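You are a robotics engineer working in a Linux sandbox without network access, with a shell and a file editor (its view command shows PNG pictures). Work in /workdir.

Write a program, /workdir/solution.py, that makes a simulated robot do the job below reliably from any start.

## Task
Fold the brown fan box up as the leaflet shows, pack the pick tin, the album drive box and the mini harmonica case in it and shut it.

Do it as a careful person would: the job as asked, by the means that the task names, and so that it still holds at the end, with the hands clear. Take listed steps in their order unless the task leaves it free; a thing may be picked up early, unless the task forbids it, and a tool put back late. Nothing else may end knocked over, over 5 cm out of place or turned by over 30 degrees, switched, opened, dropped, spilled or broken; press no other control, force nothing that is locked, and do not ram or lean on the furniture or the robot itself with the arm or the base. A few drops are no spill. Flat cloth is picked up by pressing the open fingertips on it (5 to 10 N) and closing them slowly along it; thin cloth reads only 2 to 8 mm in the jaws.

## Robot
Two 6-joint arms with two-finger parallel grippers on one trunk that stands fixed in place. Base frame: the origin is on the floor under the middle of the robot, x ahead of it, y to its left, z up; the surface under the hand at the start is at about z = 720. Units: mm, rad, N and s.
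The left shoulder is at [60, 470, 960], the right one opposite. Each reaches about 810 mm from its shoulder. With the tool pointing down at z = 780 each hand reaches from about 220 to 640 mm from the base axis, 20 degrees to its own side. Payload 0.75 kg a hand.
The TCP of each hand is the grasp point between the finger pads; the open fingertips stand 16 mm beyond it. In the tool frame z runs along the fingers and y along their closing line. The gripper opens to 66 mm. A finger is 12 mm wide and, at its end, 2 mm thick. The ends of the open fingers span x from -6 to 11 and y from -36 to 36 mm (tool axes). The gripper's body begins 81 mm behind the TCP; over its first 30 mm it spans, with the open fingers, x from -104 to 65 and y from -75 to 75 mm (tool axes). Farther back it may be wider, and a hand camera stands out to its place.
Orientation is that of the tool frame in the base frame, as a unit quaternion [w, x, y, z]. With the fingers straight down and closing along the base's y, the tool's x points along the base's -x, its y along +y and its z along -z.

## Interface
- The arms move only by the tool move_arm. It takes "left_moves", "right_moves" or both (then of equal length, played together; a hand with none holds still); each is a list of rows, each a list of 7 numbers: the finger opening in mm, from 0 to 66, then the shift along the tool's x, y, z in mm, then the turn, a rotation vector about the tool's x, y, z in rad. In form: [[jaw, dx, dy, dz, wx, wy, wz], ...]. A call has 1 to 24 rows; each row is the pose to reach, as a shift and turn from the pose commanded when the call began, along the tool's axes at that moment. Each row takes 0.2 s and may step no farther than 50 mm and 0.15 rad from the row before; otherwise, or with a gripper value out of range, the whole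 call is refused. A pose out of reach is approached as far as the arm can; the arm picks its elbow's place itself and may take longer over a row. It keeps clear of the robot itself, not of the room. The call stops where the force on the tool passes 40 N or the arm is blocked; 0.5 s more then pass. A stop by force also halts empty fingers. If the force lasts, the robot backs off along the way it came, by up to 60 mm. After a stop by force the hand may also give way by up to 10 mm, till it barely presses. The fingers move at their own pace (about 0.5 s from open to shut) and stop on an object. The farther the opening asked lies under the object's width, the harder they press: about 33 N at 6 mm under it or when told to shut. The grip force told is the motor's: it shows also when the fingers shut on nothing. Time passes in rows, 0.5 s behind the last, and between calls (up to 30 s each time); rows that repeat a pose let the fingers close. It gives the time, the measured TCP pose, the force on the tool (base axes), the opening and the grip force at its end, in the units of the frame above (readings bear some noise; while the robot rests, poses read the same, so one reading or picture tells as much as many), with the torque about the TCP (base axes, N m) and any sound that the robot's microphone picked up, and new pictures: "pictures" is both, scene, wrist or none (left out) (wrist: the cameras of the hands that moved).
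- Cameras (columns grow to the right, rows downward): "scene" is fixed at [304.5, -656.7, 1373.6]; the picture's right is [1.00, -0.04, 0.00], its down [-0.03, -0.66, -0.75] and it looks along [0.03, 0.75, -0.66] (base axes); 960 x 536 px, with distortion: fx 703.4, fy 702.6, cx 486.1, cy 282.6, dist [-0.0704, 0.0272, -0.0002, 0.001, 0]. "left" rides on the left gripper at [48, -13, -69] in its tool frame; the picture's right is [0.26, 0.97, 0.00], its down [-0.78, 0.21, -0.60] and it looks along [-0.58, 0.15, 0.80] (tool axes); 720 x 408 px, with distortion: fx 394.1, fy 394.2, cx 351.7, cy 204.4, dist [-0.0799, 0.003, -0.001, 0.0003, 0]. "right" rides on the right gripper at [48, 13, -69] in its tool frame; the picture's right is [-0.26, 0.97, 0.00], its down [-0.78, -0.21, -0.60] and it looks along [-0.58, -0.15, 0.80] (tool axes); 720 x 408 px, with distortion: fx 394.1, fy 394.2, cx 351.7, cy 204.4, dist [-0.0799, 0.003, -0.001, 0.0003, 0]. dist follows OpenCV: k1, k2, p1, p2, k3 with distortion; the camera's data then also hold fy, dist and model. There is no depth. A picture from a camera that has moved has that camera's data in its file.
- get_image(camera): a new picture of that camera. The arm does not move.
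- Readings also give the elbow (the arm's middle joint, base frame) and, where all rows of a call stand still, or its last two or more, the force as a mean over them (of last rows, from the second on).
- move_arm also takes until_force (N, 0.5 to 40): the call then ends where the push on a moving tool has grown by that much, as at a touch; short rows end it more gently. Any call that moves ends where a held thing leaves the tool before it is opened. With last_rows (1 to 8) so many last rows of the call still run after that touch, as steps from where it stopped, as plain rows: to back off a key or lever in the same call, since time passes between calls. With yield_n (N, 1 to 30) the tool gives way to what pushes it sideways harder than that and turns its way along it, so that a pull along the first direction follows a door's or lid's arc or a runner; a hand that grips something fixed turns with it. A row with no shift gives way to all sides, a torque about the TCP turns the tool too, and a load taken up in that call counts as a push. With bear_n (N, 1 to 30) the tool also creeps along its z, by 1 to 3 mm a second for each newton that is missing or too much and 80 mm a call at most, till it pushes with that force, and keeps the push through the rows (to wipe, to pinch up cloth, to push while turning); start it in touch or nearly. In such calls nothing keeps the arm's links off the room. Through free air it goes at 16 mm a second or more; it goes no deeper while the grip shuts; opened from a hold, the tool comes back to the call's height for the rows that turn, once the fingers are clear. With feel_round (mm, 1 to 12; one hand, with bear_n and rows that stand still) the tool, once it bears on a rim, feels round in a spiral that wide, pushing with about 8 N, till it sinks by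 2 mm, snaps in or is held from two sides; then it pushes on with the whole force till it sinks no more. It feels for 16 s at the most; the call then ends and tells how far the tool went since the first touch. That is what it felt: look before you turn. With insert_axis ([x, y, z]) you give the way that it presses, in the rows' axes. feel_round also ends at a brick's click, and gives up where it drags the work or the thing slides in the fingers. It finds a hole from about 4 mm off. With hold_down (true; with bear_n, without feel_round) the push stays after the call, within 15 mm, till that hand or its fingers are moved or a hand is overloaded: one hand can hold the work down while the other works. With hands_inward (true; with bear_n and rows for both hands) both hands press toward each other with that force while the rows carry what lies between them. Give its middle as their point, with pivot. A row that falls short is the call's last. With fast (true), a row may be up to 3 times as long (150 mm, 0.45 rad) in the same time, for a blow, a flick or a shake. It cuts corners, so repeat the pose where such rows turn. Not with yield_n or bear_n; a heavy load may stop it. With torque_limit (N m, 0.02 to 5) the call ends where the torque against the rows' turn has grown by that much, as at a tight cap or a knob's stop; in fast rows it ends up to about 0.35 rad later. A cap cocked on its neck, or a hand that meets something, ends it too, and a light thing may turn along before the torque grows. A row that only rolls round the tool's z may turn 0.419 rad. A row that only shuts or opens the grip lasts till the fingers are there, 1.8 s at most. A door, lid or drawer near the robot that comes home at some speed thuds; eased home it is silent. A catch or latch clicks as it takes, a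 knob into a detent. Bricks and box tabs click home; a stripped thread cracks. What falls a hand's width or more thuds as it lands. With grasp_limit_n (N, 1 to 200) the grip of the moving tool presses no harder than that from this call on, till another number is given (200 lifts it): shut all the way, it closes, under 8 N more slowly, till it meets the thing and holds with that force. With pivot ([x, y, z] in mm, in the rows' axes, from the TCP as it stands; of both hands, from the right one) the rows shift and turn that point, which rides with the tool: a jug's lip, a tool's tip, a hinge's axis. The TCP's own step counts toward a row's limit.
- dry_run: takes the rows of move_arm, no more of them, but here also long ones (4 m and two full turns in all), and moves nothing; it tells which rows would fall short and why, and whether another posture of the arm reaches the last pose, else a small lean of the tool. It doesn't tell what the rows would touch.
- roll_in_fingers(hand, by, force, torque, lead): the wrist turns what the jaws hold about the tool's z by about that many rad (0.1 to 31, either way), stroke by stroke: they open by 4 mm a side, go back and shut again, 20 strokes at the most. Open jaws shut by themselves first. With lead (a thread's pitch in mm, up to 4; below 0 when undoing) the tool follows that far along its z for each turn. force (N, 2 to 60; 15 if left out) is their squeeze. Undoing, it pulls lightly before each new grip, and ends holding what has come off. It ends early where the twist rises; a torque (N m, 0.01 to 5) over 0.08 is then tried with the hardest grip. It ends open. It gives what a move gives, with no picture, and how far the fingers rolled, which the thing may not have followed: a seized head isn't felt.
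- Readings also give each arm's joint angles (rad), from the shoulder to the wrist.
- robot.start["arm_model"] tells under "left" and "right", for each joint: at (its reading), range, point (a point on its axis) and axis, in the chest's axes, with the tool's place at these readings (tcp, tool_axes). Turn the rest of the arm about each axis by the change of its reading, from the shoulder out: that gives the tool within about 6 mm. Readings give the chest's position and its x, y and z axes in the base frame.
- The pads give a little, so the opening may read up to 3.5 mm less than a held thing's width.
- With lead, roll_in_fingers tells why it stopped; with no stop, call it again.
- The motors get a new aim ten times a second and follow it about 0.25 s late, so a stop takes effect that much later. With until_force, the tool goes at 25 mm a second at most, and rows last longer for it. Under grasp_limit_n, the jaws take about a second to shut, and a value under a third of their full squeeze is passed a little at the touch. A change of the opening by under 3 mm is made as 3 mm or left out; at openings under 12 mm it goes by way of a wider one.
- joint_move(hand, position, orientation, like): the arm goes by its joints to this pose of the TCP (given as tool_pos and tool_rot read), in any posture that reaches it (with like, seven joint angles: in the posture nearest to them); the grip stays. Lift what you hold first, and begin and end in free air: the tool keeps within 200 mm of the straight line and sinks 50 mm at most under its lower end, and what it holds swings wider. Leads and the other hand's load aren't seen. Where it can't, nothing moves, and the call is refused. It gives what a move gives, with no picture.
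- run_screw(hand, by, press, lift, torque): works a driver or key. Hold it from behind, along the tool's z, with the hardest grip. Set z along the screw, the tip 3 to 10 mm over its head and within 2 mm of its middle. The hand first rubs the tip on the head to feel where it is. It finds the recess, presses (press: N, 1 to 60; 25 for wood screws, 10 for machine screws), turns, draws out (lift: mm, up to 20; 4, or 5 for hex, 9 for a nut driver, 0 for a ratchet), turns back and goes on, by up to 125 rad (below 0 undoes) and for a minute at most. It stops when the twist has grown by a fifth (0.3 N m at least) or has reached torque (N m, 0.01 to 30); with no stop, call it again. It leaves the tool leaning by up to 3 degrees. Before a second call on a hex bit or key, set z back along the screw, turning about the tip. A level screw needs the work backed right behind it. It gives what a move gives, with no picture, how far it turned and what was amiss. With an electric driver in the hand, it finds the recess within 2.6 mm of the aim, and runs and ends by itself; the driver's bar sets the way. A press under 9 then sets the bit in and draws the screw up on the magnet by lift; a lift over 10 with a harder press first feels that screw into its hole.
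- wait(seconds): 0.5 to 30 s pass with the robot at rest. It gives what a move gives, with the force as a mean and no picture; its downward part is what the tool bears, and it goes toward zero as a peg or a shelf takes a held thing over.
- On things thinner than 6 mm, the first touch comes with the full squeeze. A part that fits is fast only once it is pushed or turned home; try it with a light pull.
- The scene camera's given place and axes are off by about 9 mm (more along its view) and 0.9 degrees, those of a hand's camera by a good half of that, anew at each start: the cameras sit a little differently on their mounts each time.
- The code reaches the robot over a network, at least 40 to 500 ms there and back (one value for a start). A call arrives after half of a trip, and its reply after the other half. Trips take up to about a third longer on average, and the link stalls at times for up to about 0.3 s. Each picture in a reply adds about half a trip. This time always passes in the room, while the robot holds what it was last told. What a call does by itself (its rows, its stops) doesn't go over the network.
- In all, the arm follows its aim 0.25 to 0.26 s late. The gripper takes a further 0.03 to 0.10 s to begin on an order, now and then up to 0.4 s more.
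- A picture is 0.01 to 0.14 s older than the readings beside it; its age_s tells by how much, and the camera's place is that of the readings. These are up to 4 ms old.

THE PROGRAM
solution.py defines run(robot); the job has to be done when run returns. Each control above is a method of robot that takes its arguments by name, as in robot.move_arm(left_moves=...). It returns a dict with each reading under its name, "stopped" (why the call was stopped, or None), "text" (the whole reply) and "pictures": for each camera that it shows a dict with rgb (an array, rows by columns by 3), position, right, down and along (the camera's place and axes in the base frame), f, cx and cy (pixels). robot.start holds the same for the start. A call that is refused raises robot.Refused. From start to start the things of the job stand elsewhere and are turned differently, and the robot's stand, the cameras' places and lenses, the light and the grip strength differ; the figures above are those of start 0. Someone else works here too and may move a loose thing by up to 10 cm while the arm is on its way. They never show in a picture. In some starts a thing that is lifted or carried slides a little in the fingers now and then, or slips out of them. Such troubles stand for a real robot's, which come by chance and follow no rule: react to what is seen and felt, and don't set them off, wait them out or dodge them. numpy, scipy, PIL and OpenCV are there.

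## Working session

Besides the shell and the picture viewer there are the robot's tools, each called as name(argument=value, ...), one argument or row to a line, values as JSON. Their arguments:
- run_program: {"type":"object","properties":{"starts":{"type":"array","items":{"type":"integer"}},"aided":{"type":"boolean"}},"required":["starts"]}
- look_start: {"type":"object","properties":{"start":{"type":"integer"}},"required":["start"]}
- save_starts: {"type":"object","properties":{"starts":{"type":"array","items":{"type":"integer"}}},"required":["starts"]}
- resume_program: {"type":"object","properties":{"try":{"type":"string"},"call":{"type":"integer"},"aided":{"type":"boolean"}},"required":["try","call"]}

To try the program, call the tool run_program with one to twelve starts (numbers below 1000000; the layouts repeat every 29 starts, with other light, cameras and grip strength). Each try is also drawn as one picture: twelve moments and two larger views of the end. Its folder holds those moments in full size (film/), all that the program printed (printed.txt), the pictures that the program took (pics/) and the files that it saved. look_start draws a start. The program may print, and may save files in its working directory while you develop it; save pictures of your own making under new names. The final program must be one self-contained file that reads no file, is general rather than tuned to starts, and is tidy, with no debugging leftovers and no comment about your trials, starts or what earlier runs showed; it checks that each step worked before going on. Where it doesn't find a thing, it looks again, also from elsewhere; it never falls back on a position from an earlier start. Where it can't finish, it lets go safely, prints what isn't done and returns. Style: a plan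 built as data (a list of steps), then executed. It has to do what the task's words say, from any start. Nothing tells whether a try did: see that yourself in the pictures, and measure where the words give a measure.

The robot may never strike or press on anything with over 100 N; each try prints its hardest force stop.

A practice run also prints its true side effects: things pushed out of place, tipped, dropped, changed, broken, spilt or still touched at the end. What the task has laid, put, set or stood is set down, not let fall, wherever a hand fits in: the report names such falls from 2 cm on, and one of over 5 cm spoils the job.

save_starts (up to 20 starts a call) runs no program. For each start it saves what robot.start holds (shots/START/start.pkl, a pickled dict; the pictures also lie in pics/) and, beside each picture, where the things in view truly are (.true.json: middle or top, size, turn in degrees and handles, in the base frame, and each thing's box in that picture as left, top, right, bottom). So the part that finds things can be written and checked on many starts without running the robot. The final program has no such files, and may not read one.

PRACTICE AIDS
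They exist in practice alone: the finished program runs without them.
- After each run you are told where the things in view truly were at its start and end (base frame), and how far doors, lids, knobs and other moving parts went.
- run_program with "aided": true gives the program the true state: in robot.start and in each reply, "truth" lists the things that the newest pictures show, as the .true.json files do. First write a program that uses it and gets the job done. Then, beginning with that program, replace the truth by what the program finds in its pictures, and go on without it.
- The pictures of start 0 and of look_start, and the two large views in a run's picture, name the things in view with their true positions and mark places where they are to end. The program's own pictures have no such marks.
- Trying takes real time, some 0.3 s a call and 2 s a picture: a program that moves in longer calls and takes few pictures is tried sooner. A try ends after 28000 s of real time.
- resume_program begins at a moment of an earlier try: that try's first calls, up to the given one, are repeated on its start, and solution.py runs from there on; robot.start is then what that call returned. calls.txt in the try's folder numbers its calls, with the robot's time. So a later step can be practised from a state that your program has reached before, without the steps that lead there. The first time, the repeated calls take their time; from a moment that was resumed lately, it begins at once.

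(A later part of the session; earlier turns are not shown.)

```bash
cd /workdir; wc -l src/*.py dev/*.py; cat src/a_geom.py src/b_box.py
```

```text
   138 src/a_geom.py
    77 src/b_box.py
   211 src/c_vis.py
   150 src/d_move.py
   281 src/e_job.py
    14 dev/an1.py
    18 dev/an2.py
    23 dev/an3.py
    36 dev/cal1.py
    15 dev/cal2.py
    64 dev/dbg.py
    16 dev/e1.py
    25 dev/e2.py
    42 dev/e3.py
    21 dev/e4.py
    20 dev/e5.py
    27 dev/e6.py
    25 dev/e7.py
    46 dev/e8.py
    45 dev/e9.py
    18 dev/f1.py
    24 dev/f2.py
    24 dev/f3.py
    31 dev/f4.py
    42 dev/f5.py
    21 dev/fing.py
    28 dev/fing2.py
    58 dev/fit0.py
    26 dev/g1.py
    31 dev/g2.py
    13 dev/h1.py
    13 dev/idn.py
    20 dev/kin.py
    24 dev/lay.py
    57 dev/lib0.py
    12 dev/mk.py
    10 dev/mont.py
    11 dev/templ.py
    14 dev/top.py
    18 dev/vis0.py
  1789 total
import re

import cv2
import numpy as np
from scipy.spatial.transform import Rotation

HANDS = ("left", "right")
SIDE = {"left": -1, "right": 1}
TABLE = 720.0
EX, EY, EZ = np.eye(3)


class Failed(Exception):
    """A step could not be done."""


# ---------------------------------------------------------------- geometry

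def vec(*v):
    return np.array(v, float)


def unit(v):
    return np.asarray(v, float) / np.linalg.norm(v)


def sind(a):
    return np.sin(np.radians(a))


def cosd(a):
    return np.cos(np.radians(a))


def turn(rotvec):
    return cv2.Rodrigues(np.asarray(rotvec, float))[0]


def turn_of(R):
    return Rotation.from_matrix(R).as_rotvec()


def rot_y(a):
    c, s = np.cos(a), np.sin(a)
    return np.array([[c, 0, s], [0, 1, 0], [-s, 0, c]])


def rot_z(a):
    c, s = np.cos(a), np.sin(a)
    return np.array([[c, -s, 0], [s, c, 0], [0, 0, 1]])


def pose(R=np.eye(3), p=(0, 0, 0)):
    T = np.eye(4)
    T[:3, :3], T[:3, 3] = R, p
    return T


def inverse(T):
    return pose(T[:3, :3].T, -T[:3, :3].T @ T[:3, 3])


def apply(T, points):
    return np.asarray(points, float) @ T[:3, :3].T + T[:3, 3]


def nudge(x):
    """The pose for a small turn x[:3] and shift x[3:]."""
    return pose(turn(x[:3]), x[3:6])


def about(point, axis, degrees):
    R = turn(unit(axis) * np.radians(degrees))
    return pose(R, point - R @ point)


def aim(z, y):
    """Tool axes with the fingers along z, closing as nearly along y as can be."""
    z = unit(z)
    y = unit(np.asarray(y, float) - z * (z @ y))
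    return np.c_[np.cross(y, z), y, z]


def between(A, B, u):
    R = A[:3, :3] @ turn(turn_of(A[:3, :3].T @ B[:3, :3]) * u)
    return pose(R, A[:3, 3] + (B[:3, 3] - A[:3, 3]) * u)


# -------------------------------------------------------------- kinematics

UPPER_ARM = vec(59.55, 0, 300)
FOREARM = 300.0
HAND = 199.7
REACH = 597.0
Q_LOW = vec(-3.0, -1.78, 0.06, -3.0, -1.8, -3.0)
Q_HIGH = vec(3.0, 1.2, 3.08, 3.0, 2.16, 3.0)
TIP = vec(5.5, 0, 16)


def shoulder(hand):
    return vec(60, -470 * SIDE[hand], 960)


def chain(hand, q):
    """The TCP's pose, and each joint's axis and a point on it."""
    s, S = SIDE[hand], shoulder(hand)
    R1 = rot_z(s * q[0])
    R2 = R1 @ rot_y(q[1])
    R3 = R2 @ rot_y(q[2])
    R4 = R3 @ rot_z(s * q[3])
    R = R4 @ rot_y(q[4]) @ rot_z(s * q[5])
    E = S + R2 @ UPPER_ARM
    W = E + R3[:, 2] * FOREARM
    axes = np.array([s * EZ, R1[:, 1], R1[:, 1], s * R3[:, 2], R4[:, 1], s * R[:, 2]])
    return pose(R, W + R[:, 2] * HAND), axes, np.array([S, S, E, W, W, W])


def joints_for(hand, T, reach=REACH):
    """Elbow-up joint angles for a TCP pose; None where it is out of reach."""
    s = SIDE[hand]
    d = T[:3, 3] - T[:3, 2] * HAND - shoulder(hand)
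    far, upper = np.linalg.norm(d), np.linalg.norm(UPPER_ARM)
    if not 170 < far < reach:
        return None
    heading, slope = np.arctan2(d[1], d[0]), np.arccos(d[2] / far)
    a = np.arccos((upper ** 2 + far ** 2 - FOREARM ** 2) / (2 * upper * far))
    b = np.arccos((FOREARM ** 2 + far ** 2 - upper ** 2) / (2 * FOREARM * far))
    q2 = slope - a - np.arctan2(UPPER_ARM[0], UPPER_ARM[2])
    M = (rot_z(heading) @ rot_y(slope + b)).T @ T[:3, :3]
    q = vec(s * heading, q2, slope + b - q2, s * np.arctan2(M[1, 2], M[0, 2]),
            np.arccos(np.clip(M[2, 2], -1, 1)), s * np.arctan2(M[2, 1], -M[2, 0]))
    return q if np.all(q > Q_LOW) and np.all(q < Q_HIGH) else None


def read_joints(reply, hand):
    return np.array(reply[hand + "_joint angles"], float)[[0, 1, 3, 4, 5, 6]]


# ----------------------------------------------------------------- the box
# Box frame: origin on the table under the middle of the floor, x to the box's right,
# y toward the lid, z up. Panels are given as they lie in the flat blank.

CARD = 2.2


def mirrored(half):
    return half + [(-x, y) for x, y in half[::-1]]


def panel_table():
    """name: (parent, point on the crease, the crease's axis, outline)."""
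    table = {
        "floor": (None, None, None, mirrored([(86.5, -69), (86.5, 69)])),
        "front": ("floor", (0, -69), -EX, mirrored([(87.2, -117), (87.2, -69)])),
        "top": ("front", (0, -117), -EX, mirrored([(83.4, -124), (83.4, -117)])),
        "inner": ("top", (0, -124), -EX, mirrored(
            [(29.5, -168.5), (31, -171.3), (63, -171.3), (64.3, -168.5), (81.2, -168.5), (83.4, -124)])),
        "back": ("floor", (0, 69), EX, mirrored([(86, 69), (86, 117)])),
        "lid": ("back", (0, 117), EX, mirrored([(82, 117), (82, 122.3), (83, 239.1), (83, 245.4)])),
        "flap": ("lid", (0, 245.4), EX, mirrored([(77.4, 245.4), (66, 285)])),
    }
    pairs = {
        "side": ("floor", (86.5, 0), -EY, [(86.5, -65.7), (134.5, -65.7), (134.5, 65.7), (86.5, 65.7)]),
        "front ear": ("side", (0, -65.7), -EX,
                      [(89.4, -124.3), (123.1, -124.3), (133, -104.3), (133, -65.7), (89.4, -65.7)]),
        "back ear": ("side", (0, 65.7), EX, [(89.4, 65.7), (133, 65.7), (133, 100.5), (123, 120), (89.4, 120)]),
        "wing": ("lid", (82, 0), -EY, [(82, 122.3), (90, 124.3), (98, 129.7), (106, 138.6), (114, 150.6),
                                       (122.5, 166.3), (122.5, 223.1), (83, 239.1)]),
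    }
    for s, mark in ((1, "+"), (-1, "-")):
        for name, (parent, (x, y), axis, outline) in pairs.items():
            table[name + mark] = (parent + mark if parent in pairs else parent, (s * x, y),
                                  axis * (1, s, 1), [(s * x, y) for x, y in outline[::s]])
    return table


PANELS = panel_table()
CREASES = [name for name in PANELS if name != "floor"]
SLOTS = [[(x, -64.2), (x, -60), (x + 37, -60), (x + 37, -64.2)] for x in (-65.6, 28.6)]


def panel_poses(angles):
    """Where each panel is in the box frame, for crease angles in degrees."""
    poses = {"floor": np.eye(4)}
    for name in CREASES:
        parent, point, axis, _ = PANELS[name]
        poses[name] = poses[parent] @ about(vec(*point, CARD / 2), axis, angles.get(name, 0.0))
    return poses


def edge_samples(step=3.0):
    """Points along the panels' outlines: panel, place, outward normal, and whether the edge is a cut one."""
    polygons = {name: np.array(p[3], np.float32) for name, p in PANELS.items()}
    out = []
    for name, outline in [(n, p[3]) for n, p in PANELS.items()] + [("floor", slot) for slot in SLOTS]:
        corners = np.array(outline, float)
        for a, b in zip(corners, np.roll(corners, -1, 0)):
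            length = np.linalg.norm(b - a)
            if length < 4.1:
                continue
            d = (b - a) / length
            normal, count = vec(d[1], -d[0]), max(1, int((length - 3) / step))
            for u in 1.5 + (length - 3) * (np.arange(count) + 0.5) / count:
                beyond = tuple(a + d * u + normal * 0.8)
                cut = all(cv2.pointPolygonTest(poly, beyond, False) < 0
                          for other, poly in polygons.items() if other != name)
                out.append((list(PANELS).index(name), *(a + d * u), *normal, cut))
    out = np.array(out)
    flat = np.zeros((len(out), 1))
    return out[:, 0].astype(int), np.c_[out[:, 1:3], flat], np.c_[out[:, 3:5], flat], out[:, 5] > 0


EDGE_PANEL, EDGE_POINT, EDGE_NORMAL, EDGE_CUT = edge_samples()
```

```bash
cd /workdir; cat src/d_move.py
```

```text
# ------------------------------------------------------------------ motion

STIFFNESS = vec(43, 265, 227, 78, 37, 10.4) * 1000      # N mm per rad
FRICTION = vec(0.002, 0.015, 0.007, 0.002, 0.002, 0.002)  # rad by which a moving joint trails


def sag(q):
    """How far gravity pulls each joint off its command."""
    upper, fore = np.sin(q[1] + 0.196), np.sin(q[1] + q[2])
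    return vec(0, 0.015 * upper + 0.0105 * fore, 0.0088 * fore, 0, 0, 0)


def quaternion(R):
    x, y, z, w = Rotation.from_matrix(R).as_quat()
    return [float(w), float(x), float(y), float(z)]


class Way:
    """A waypoint: the fingertips' pose, the opening, the force that they are to exert, the least force
    with which they are to press on the table besides, and mm per row on the way."""

    def __init__(self, tip, jaw=None, push=(0, 0, 0), pace=25.0, press=0.0):
        self.tip, self.jaw, self.push, self.pace = tip, jaw, np.r_[push, press].astype(float), pace


class Arm:
    """One arm's commanded state."""

    def __init__(self, name, reply):
        self.name, self.jaw, self.push = name, 66.0, np.zeros(4)
        self.restart(reply)

    def restart(self, reply):
        """The robot now aims at the pose that it reads."""
        self.command = self.command_after_stop(reply)
        self.push = np.zeros(4)
        self.q = self.loaded = read_joints(reply, self.name)
        self.drag = np.zeros(6)
        self.trim = np.zeros(6)

    def command_after_stop(self, reply):
        """A stop makes the robot aim at the pose it had then; unless it leans on the table it has sagged since."""
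        q = read_joints(reply, self.name)
        return chain(self.name, q - sag(q) * 0.6 * (self.push[3] < 5))[0]

    def find_command(self, reply):
        """Work out what the robot aims at from where the free arm has come to rest."""
        q = read_joints(reply, self.name)
        self.command = chain(self.name, q - sag(q) + FRICTION * self.drag)[0]

    def command_for(self, q, push):
        """The TCP command that brings the soft joints to q while they exert push."""
        T, axes, points = chain(self.name, q)
        loaded = q + np.cross(axes, apply(T, TIP) - points) @ (push[:3] - EZ * push[3]) / STIFFNESS
        self.drag = np.clip(self.drag + (loaded - self.loaded) / 0.003, -1, 1)
        if push[3] > 0.5:
            self.drag[1:3] = 1, 0
        self.q, self.loaded, self.push = q, loaded, push
        self.q_command = loaded - sag(q) + FRICTION * self.drag + self.trim
        return chain(self.name, self.q_command)[0]


class Rig:
    """The robot, moved in true coordinates."""

    def __init__(self, robot):
        self.robot, self.reply = robot, robot.start
        self.known = Estimate()
        self.arms = {hand: Arm(hand, robot.start) for hand in HANDS}

    def tip(self, hand):
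        """Where the fingertips are."""
        return self.known.tip(hand, read_joints(self.reply, hand))

    def goal(self, hand):
        """Where the fingertips were told to be."""
        return self.known.tip(hand, self.arms[hand].q)

    def swing(self, hand, q):
        """Go by the joints, through free air."""
        arm = self.arms[hand]
        arm.trim = np.zeros(6)
        arm.command = arm.command_for(q, np.zeros(4))
        self.reply = self.robot.joint_move(
            hand=hand, position=arm.command[:3, 3].tolist(), orientation=quaternion(arm.command[:3, :3]),
            like=np.insert(q, 2, 0).tolist())

    def steps(self, hand, ways):
        """Rows (joints, opening, push) along straight lines through the waypoints."""
        arm = self.arms[hand]
        at, q, jaw, push, rows = self.goal(hand), arm.q, arm.jaw, arm.push, []
        for way in ways:
            angle = np.linalg.norm(turn_of(at[:3, :3].T @ way.tip[:3, :3]))
            length = np.linalg.norm(way.tip[:3, 3] - at[:3, 3])
            count = int(max(length / way.pace, angle / min(0.13, way.pace * 0.015), 0.5) + 0.999)
            end_jaw = jaw if way.jaw is None else way.jaw
            for u in np.arange(1, count + 1) / count:
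                q = self.known.joints(hand, between(at, way.tip, u))
                if q is None:
                    raise Failed(f"the {hand} hand cannot reach {np.round(way.tip[:3, 3])}")
                rows.append((q, jaw + (end_jaw - jaw) * u, push + (way.push - push) * u))
            at, jaw, push = way.tip, end_jaw, way.push
        return rows

    def play(self, rows, pictures="none", kneading=False, **options):
        """Play rows (joints, opening, push) of one hand or both. While kneading, card may leave the grip."""
        count = max(len(r) for r in rows.values())
        queue = [{hand: (self.arms[hand].command_for(mine[i][0], mine[i][2]), mine[i][1]) if i < len(mine) else None
                  for hand, mine in rows.items()} for i in range(count)]
        while queue:
            queue = self.subdivided(queue)
            moves = {}
            for hand in rows:
                arm, back = self.arms[hand], inverse(self.arms[hand].command)
                part = [row[hand] for row in queue[:24]]
                moves[hand + "_moves"] = [[float(jaw), *(back @ T)[:3, 3].tolist(), *turn_of((back @ T)[:3, :3]).tolist()]
                                          for T, jaw in part]
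                arm.command, arm.jaw = part[-1]
            self.reply = self.robot.move_arm(pictures=pictures if len(queue) <= 24 else "none", **moves, **options)
            trouble = self.reply["stopped"] or ("out of reach" if "out of reach" in self.reply["text"] else None)
            done = 24
            if trouble and kneading and "left the tool" in trouble:
                done = int(re.search(r"row (\d+)", trouble).group(1))
                queue += queue[-1:] * (done == len(queue))
                for hand, arm in self.arms.items():
                    arm.command = arm.command_after_stop(self.reply)
                    if hand not in rows:
                        arm.restart(self.reply)
            elif trouble:
                for arm in self.arms.values():
                    arm.restart(self.reply)
                raise Failed(f"the arm was stopped: {trouble}")
            queue = queue[done:]

    def subdivided(self, queue):
        """The rows of commands with more between them where a step would be too long."""
        last, out = {hand: (self.arms[hand].command, self.arms[hand].jaw) for hand in queue[0]}, []
        for row in queue:
            row = {hand: entry or last[hand] for hand, entry in row.items()}
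            steps = [inverse(last[hand][0]) @ T for hand, (T, _) in row.items()]
            parts = 1 + int(max(max(np.linalg.norm(d[:3, 3]) / 48, np.linalg.norm(turn_of(d[:3, :3])) / 0.145) for d in steps))
            out += [{hand: (between(last[hand][0], T, (k + 1) / parts), jaw) for hand, (T, jaw) in row.items()}
                    for k in range(parts)]
            last = row
        return out

    def move(self, pictures="none", **ways):
        self.play({hand: self.steps(hand, mine) for hand, mine in ways.items()}, pictures)
```

```bash
cd /workdir; cat src/e_job.py
```

```text
# --------------------------------------------------------------- the steps

PARK = vec(0.2, -0.3, 1.9, 0, 1.4, 0.2)
OTHER = {"left": "right", "right": "left"}
INWARD = {"left": -1, "right": 1}       # along the box's y, from a hand's side toward the other's
HOLD = 14.0
EDGE_PUSH = 8.0
BLANK_MIDDLE = vec(0, 56, 0)


def tool(lean, camera):
    """Tool axes: the hand leans by (x, y) degrees from straight down and has its camera on the given side."""
    z = -vec(*np.tan(np.radians(lean)), 1)
    return aim(z, np.cross(z, camera))


def raised(T, height):
    return pose(p=EZ * height) @ T


def wrapped(angle):
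    return (angle + np.pi) % (2 * np.pi) - np.pi


def yaw_of(T):
    return np.arctan2(T[1, 0], T[0, 0])


class Job(Rig):
    def __init__(self, robot):
        super().__init__(robot)
        self.held = {}

    def way(self, point, axes, jaw=0, push=(0, 0, 0), pace=25.0, press=0.0):
        """A waypoint given in the box frame."""
        B = self.known.box()
        return Way(B @ pose(axes, point), jaw, B[:3, :3] @ np.asarray(push, float), pace, press)

    def local(self, hand):
        """Where the fingertips are in the box frame."""
        return (inverse(self.known.box()) @ self.tip(hand))[:3, 3]

    def rise(self, hand, height=120.0):
        at = self.goal(hand)
        way_up = at[:3, 2] / at[2, 2] if self.held.pop(hand, None) is not None else EZ
        if at[2, 3] < TABLE + height - 5:
            self.move(**{hand: [Way(at), Way(raised(at, 6)), Way(pose(p=way_up * (TABLE + height - at[2, 3])) @ at)]})

    def fly(self, hand, tip, height=120.0):
        """Go to above a pose, over everything."""
        self.rise(hand, height)
        q = self.known.joints(hand, raised(tip, max(0, TABLE + height - tip[2, 3])))
        if q is None:
            raise Failed(f"the {hand} hand cannot get above {np.round(tip[:3, 3])}")
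        self.swing(hand, q)

    def park(self, hand):
        if np.abs(self.arms[hand].q - PARK).max() > 0.05:
            self.rise(hand)
            self.swing(hand, PARK)

    def hold(self, hand, x, y, R=None):
        """Hold the card down at a spot with the shut fingers, the hand leaning to its own side."""
        R = tool((0, -INWARD[hand] * 30), EY * INWARD[hand]) if R is None else R
        self.park(OTHER[hand])
        self.fly(hand, self.way((x, y, 0), R).tip)
        self.move(**{hand: [self.way((x, y, 14), R)] + [self.way((x, y, 4), R, pace=4, press=HOLD * u)
                                                       for u in (0, 0.6, 1)]})
        self.held[hand] = self.goal(hand)

    def work(self, hand, ways, pictures="none", **options):
        """Move a hand while the other, if it holds the card, takes up part of its push."""
        rows = {hand: self.steps(hand, ways)}
        holder = OTHER[hand]
        if holder in self.held:
            rows[holder] = [(self.arms[holder].q, 0, vec(*(-0.7 * push[:2]), 0, HOLD)) for _, _, push in rows[hand]]
        self.play(rows, pictures, **options)

    def shove(self, shift, hand="left"):
        """Slide the card under the shut fingers."""
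        B = self.known.box()
        R = tool(unit(shoulder(hand)[:2] - B[:2, 3]) * 20, -EX)
        first = pose(R, B[:3, 3] + EZ * 3.5)
        last, pull = pose(p=(*shift, 0)) @ first, unit((*shift, 0)) * 4
        self.park(OTHER[hand])
        self.fly(hand, first, 80)
        self.move(**{hand: [Way(raised(first, 10), 0), Way(first, 0, pace=5), Way(first, 0, press=6),
                            Way(first, 0, pull, press=6), Way(last, 0, pull, 10, press=6), Way(last, 0, press=6),
                            Way(last, 0), Way(raised(last, 80), 0)]})
        self.known.x[:2] += shift

    def lift_edge(self, hand, hinge, out, width, axes, spring, press=0.0):
        """Turn a flat panel up by pressing the outer finger's pad against its edge; once it stands off
        the table, get the finger lower behind it and fold it over. spring is the crease's resistance at the edge."""
        across, first = axes[:, 1] * np.sign(axes[:, 1] @ out), 46
        corner = 5 * abs(axes[2, 0])
        inward = unit((self.known.box()[:3, 3] - shoulder(hand))[:2]) @ (self.known.box()[:3, :3] @ out)[:2]
        down = 4.5 + 2.5 * inward

        def at(x, z, push=(0, 0, 0), down=0.0, pace=5.0):
            return self.way(hinge + out * x + EZ * (z + corner) - across * 33, axes, 66, push, pace, down)

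        def arc(angle, push, bend, below=0.0, radius=width, pace=8.0):
            spoke = out * cosd(angle) + EZ * sind(angle)
            ahead = EZ * cosd(angle) - out * sind(angle)
            return at(radius * cosd(angle), radius * sind(angle) - below, ahead * bend - spoke * push, pace=pace)

        self.fly(hand, at(width + 4, 0).tip)
        for _ in range(4):
            self.work(hand, [at(width + 4, 7, pace=25), at(width + 4, 0, pace=3), at(width + 4, 0, down=down)])
            self.work(hand, [at(width, 0, -out * EDGE_PUSH * u, down) for u in (0.25, 0.5, 0.7, 0.7)])
            hinge = hinge + out * np.clip((self.local(hand) + across * 33 - hinge) @ out - width, -2, 4)
            self.work(hand, [at(width, 0, -out * EDGE_PUSH * u, down) for u in (0.85, 1, 1)] + [at(width, 0, -out * EDGE_PUSH, 1)]
                      + [arc(a, EDGE_PUSH, min(spring, a / 16)) for a in (2.5, 5, 8, 11, 14, 18, 23, *range(28, first + 1, 6))])
            caught = (self.local(hand) + across * 33 - hinge) @ out > width * cosd(first) - 14
            self.work(hand, [arc(first, 0, 0), arc(first - 15, 0, 0, radius=width + 12, pace=15), at(width + 8, 12, pace=15)])
            if caught:
                break
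        self.work(hand, [at(width + 6, 2)])
        self.work(hand, [at(width - 2, 2, -out * 5 * u) for u in (0.4, 0.8, 1)]
                  + [arc(a, 5, min(spring, a / 16), 9) for a in (18, 24, 30, 36, 42, 48)]
                  + [arc(48 + 42 * u, 5 * (1 - u), spring, 9 + 3 * u) for u in np.arange(1, 7) / 6])
        if press:
            reach = width - 13
            firm = spring * width / reach
            self.work(hand, [arc(a, 0, firm, -2, reach) for a in range(100, 141, 10)])
            end = -reach * cosd(25), reach * sind(25) + 2
            self.work(hand, [at(*end, -out * 1.5 - EZ * force, pace=8) for force in np.linspace(firm, press, 5)]
                      + [at(*end, -EZ * press)] * 26)
            self.work(hand, [arc(a, 0, 0, 0, reach + (160 - a) * 0.25, 15) for a in (145, 125, 105, 85, 65)])
        self.rise(hand)

    def raise_side(self, s, hand="left"):
        e = -INWARD[hand]
        self.lift_edge(hand, vec(86.5 * s, 12 * e, 0), EX * s, 48, tool((7 * s + 2, 22 * e), -EY * e), 3.3, 13)

    def turn_ear(self, end, s, upto=150):
        """Sweep an ear round with the outer finger, whose touching face is kept upright."""
        hand = "left" if end == "back" else "right"
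        e = -INWARD[hand]

        def at(x, y, z, jaw, lean=3, push=(0, 0), pace=10):
            R = tool((lean * s, 20 * e), -EY * e)
            across = R[:, 1] * np.sign(R[0, 1] * s)
            return self.way(vec(x * s, y * e, z) - across * jaw / 2, R, jaw, (push[0] * s, push[1] * e, 0), pace)

        def swept(angle, radius=38.0, bend=1.0):
            ahead = -vec(cosd(angle), sind(angle))
            x, y = vec(88, 66) + radius * vec(-sind(angle), cosd(angle)) + (0, 5 * sind(angle))
            return at(x, y, 11, np.interp(angle, (60, 105), (44, 24)), np.interp(angle, (60, 105, 150), (3, -13, -17)), ahead * bend * 1.2)

        ways = [at(128, 72, 62, 60, pace=25), at(128, 72, 11, 60, pace=12), at(118, 92, 11, 56, push=(-0.8, 0.5)), at(104, 102, 11, 50, push=(-1, 0))]
        self.fly(hand, ways[0].tip)
        self.work(hand, ways + [swept(angle) for angle in range(0, 61, 15)])
        self.work(hand, [swept(angle) for angle in range(75, upto + 1, 15)] + [swept(upto)] * 12)
        self.work(hand, [swept(angle, bend=0) for angle in range(upto - 20, 50, -20)])
        if end == "front":
            self.work(hand, [at(55, 92, 62, 44, pace=20), at(104, 30, 62, 56, pace=25), at(104, 30, 35, 56, pace=15),
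                             at(86.5, 30, 35, 56, push=(-1.5, 0), pace=6), at(86.5, 30, 35, 56, push=(-1.5, 0))])
            self.work(hand, [at(100, 30, 35, 56)])
        self.rise(hand)

    def across_front(self, y, z, lean, jaw, finger, push=(0, 0), pace=10.0, down=0.0):
        """A waypoint for the right hand closing across the front wall; (y, z) is the place of the outer
        (finger -1) or the inner (1) fingertip."""
        middle = vec(0, y, z) - finger * jaw / 2 * vec(0, cosd(lean), sind(lean))
        return self.way(middle, tool((0, -lean), -EX), jaw, (0, *push), pace, down)

    def raise_front(self):
        def at(y, z, lean=8, push=(0, 0), pace=5.0, down=0.0):
            return self.across_front(y + off, z, lean, 66, -1, push, pace, down)

        def arc(angle):
            spoke, ahead = vec(-cosd(angle), sind(angle)), vec(sind(angle), cosd(angle))
            return at(*(vec(-122, 0) + 48 * spoke), 9, ahead * min(4, angle / 9) - spoke * 9, 8)

        off = 0.0
        self.fly("right", at(-175, 0).tip)
        self.work("right", [at(-175, 7, pace=25), at(-175, 0, pace=3), at(-175, 0, down=1.5)])
        self.work("right", [at(-170, 0, push=(push, 0), down=1.5) for push in (1.5, 3, 4.5, 4.5)])
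        off = np.clip(self.local("right")[1] - 33 + 170, -2.5, 4)
        self.work("right", [at(-170, 0, push=(push, 0), down=down) for push, down in ((6, 1.5), (7.5, 1.5), (9, 1.5), (9, 1.5), (9, 1))] + [arc(a) for a in (2.5, 5, 8, 11, 14, 18, 23, 28, 34, 40, 45, 50, 54, 54, 54)])
        off = 0.0
        self.work("right", [at(-152, 37), at(-175, 34, 15, pace=15), at(-182, 12, 28, pace=15), at(-176, 2, 28)])
        path = [(2, 92), (8, 88), (16, 83), (25, 76), (35, 68), (47, 60), (60, 53), (75, 46), (84, 42)]
        ways = [at(-69 - r * cosd(a), r * sind(a), 28, (1 + a / 30, 0), 8) for a, r in path]
        self.work("right", ways[:4])
        self.work("right", ways[4:] + ways[-1:] * 5)
        self.work("right", [at(-85, 45, 28, pace=15), at(-125, 60, 28, pace=15), at(-150, 100, 28, pace=25)])

    def roll_front(self):
        def inner(y, z, lean, jaw, push=(0, 0), pace=8.0):
            return self.across_front(y, z, lean, jaw, 1, push, pace)

        def over(angle):
            spoke, ahead = vec(sind(angle), cosd(angle)), vec(cosd(angle), -sind(angle))
            return inner(*(vec(-69, 49.1) + 36 * spoke - 1.1 * ahead), 28 - angle / 11, 45, 5.3 * ahead)

        def outer(z, lean, jaw, push, pace=5.0):
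            return self.across_front(-70 + (48 - z) * min(0, sind(lean)), z, lean, jaw, -1, push, pace)

        self.work("right", [inner(-150, 110, 28, 45, pace=25), inner(-150, 62, 28, 45, pace=20), inner(-125, 66, 28, 45, (1, 0), 12),
                            inner(-98, 80, 28, 45, (2, 0)), inner(-75, 85, 28, 45, (3, 0))])
        self.work("right", [over(a) for a in range(0, 91, 15)], kneading=True)
        self.work("right", [outer(27, 10, 41, (2, -7)), outer(21, 3, 36, (2, -9))], kneading=True)
        self.work("right", [outer(14, -3, 35, (2, -12)), outer(4, -3, 35, (2, -18))] + [outer(4, -3, 35, (2, -18))] * 2, kneading=True)
        self.work("right", [outer(8, -3, 35, (2, 0))] * 2, kneading=True)
        self.work("right", [outer(8, -3, 20, (2, 0))] * 3, kneading=True)
        self.work("right", [self.across_front(-65, 7, -3, 0, 0)] * 4, kneading=True)
        self.work("right", [self.across_front(-65, 6, -3, 0, 0, (-6, -3))], kneading=True)
        self.work("right", [inner(-61, 4, -3, jaw, (-7, -6)) for jaw in (12, 16, 20, 20, 20, 20)], kneading=True)
        self.work("right", [self.across_front(-65, 4, 0, 24, 0), self.across_front(-65, 30, 3, 30, 0),
                            self.across_front(-65, 66, 8, 30, 0, pace=20)])
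        self.arms["right"].find_command(self.reply)

    def carry(self, x, y):
        """Slide the box by its front wall."""
        self.work("right", [self.across_front(-65, z, 2, 36, 0, pace=15) for z in (62, 62, 27)])
        self.rise("left")
        self.move(right=[self.across_front(-65, 27, 2, 0, 0)] * 3)
        self.known.x[:3] = x, y, 0
        self.move(right=[self.across_front(-65, 28, 2, 0, 0)] + [self.across_front(-65, 27, 2, 0, 0)] * 2)
        self.move(right=[self.across_front(-65, 27, 2, 30, 0)] * 3)
        self.rise("right")

    def hold_lid(self):
        for lean in range(28, 43, 2):
            R = tool((-5, -lean), -EX)
            if self.known.joints("right", self.way((0, 145, 0), R).tip, REACH - 8) is not None:
                break
        self.hold("right", 0, 145, R)

    def crease_wing(self, s):
        self.lift_edge("left", vec(82 * s, 198, 0), EX * s, 40.5, tool((7 * s + 2, 22), -EY), 3.5, 10)

    def crease_flap(self):
        self.lift_edge("left", vec(0, 245.4, 0), EY, 39.6, tool((0, 12), -EX), 4.3)

    def behind_lid(self, point, lean, push=(0, 0), pace=12.0):
        """A waypoint (y, z) for the shut left fingers, the hand leaning back from the lid."""
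        return self.way((0, *point), tool((0, lean), -EY), 0, (0, *push), pace)

    def on_lid(self, back, lid, along, lean, push=0.0, pace=12.0):
        """The same for a place on the lid's outside, with the two creases at these angles."""
        spoke, normal = vec(cosd(back + lid), sind(back + lid)), vec(-sind(back + lid), cosd(back + lid))
        hinge = vec(69 + 48 * cosd(back), 1.2 + 48 * sind(back))
        return self.behind_lid(hinge + spoke * along - normal * (1.2 + 5 * abs(normal @ (cosd(lean), -sind(lean)))),
                               lean, normal * push, pace)

    def raise_back(self):
        def arc(angle, radius, push=2.0):
            spoke, ahead = vec(cosd(angle), sind(angle)), vec(-sind(angle), cosd(angle))
            return self.behind_lid(vec(69, 5) + spoke * radius, 40, (ahead * 0.55 - spoke) * push)

        self.fly("left", arc(0, 215).tip, 90)
        self.work("left", [self.behind_lid((284, 20), 40, pace=25), arc(0, 205, 0), arc(0, 186, 1)]
                  + [arc(a, 185) for a in (3, 7, 12, 18, 25, 32, 40, 48, 56, 62)])
        self.work("left", [arc(55, 200, 0), arc(40, 225, 0), self.behind_lid((270, 70), 55, pace=25)])
        self.work("left", [self.behind_lid((215, 70), 55, pace=20), self.on_lid(45, 6, 105, 55, 1)])
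        self.work("left", [self.on_lid(a, 12, 100, 55 - (a - 50) / 4, 1.3) for a in (55, 65, 75, 85)] + [self.on_lid(90, 20, 100, 45, 1.8)] * 6)
        self.work("left", [self.on_lid(a, 0, 105, 55, 0, 25) for a in (80, 60, 42)] + [self.behind_lid((250, 140), 45, pace=25)])

    def before_flap(self, point, push=(0, 0), pace=8.0):
        return self.way((0, *point), tool((0, -40), -EX), 0, (0, *push), pace)

    def shut(self):
        self.fly("right", self.before_flap((-90, 36)).tip)
        self.move(right=[self.before_flap((-90, 38), pace=25), self.before_flap((-73, 38))])
        self.fly("left", self.behind_lid((250, 140), 50).tip)
        self.move(left=[self.on_lid(42, 3, 112, 55, 0, 25)] + [self.on_lid(a, 10, 115 - (a - 50) / 3, 55 - (a - 50) / 4, 1.3) for a in (55, 65, 75, 85)])
        self.move(left=[self.on_lid(90, lid, 100 - (lid - 15), 45, 2) for lid in (15, 25, 35, 42)])
        self.move("wrist", left=[self.on_lid(90, lid, 73 + (lid - 42) / 3, 42, 2.5, 8) for lid in (48, 54, 60, 64, 64)])
        self.move("wrist", right=[self.before_flap((-100, 55), pace=15), self.before_flap((-98, 82), pace=15), self.before_flap((-86, 82))])
        self.move(right=[self.before_flap(p, (f, 0), 5) for p, f in (((-81, 76), 1), ((-75, 69), 2))])
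        self.move("wrist", right=[self.before_flap(p, (f, 0), 5) for p, f in (((-66, 62), 3), ((-54, 58), 4), ((-54, 58), 4))])
        self.move("wrist", left=[self.on_lid(90, lid, 81, 42, 4, 4) for lid in (68, 72, 76, 79, 79)])
        self.move(right=[self.before_flap((-64, 60)), self.before_flap((-100, 80), pace=20), self.before_flap((-140, 120), pace=25)])
        self.move(left=[self.on_lid(90, lid, 81, 42, f, 4) for lid, f in ((84, 5), (90, 7), (90, 10), (90, 10), (90, 10))])
        self.move(left=[self.on_lid(90, 90, 81, 42), self.behind_lid((0, 120), 42, pace=25)])
```

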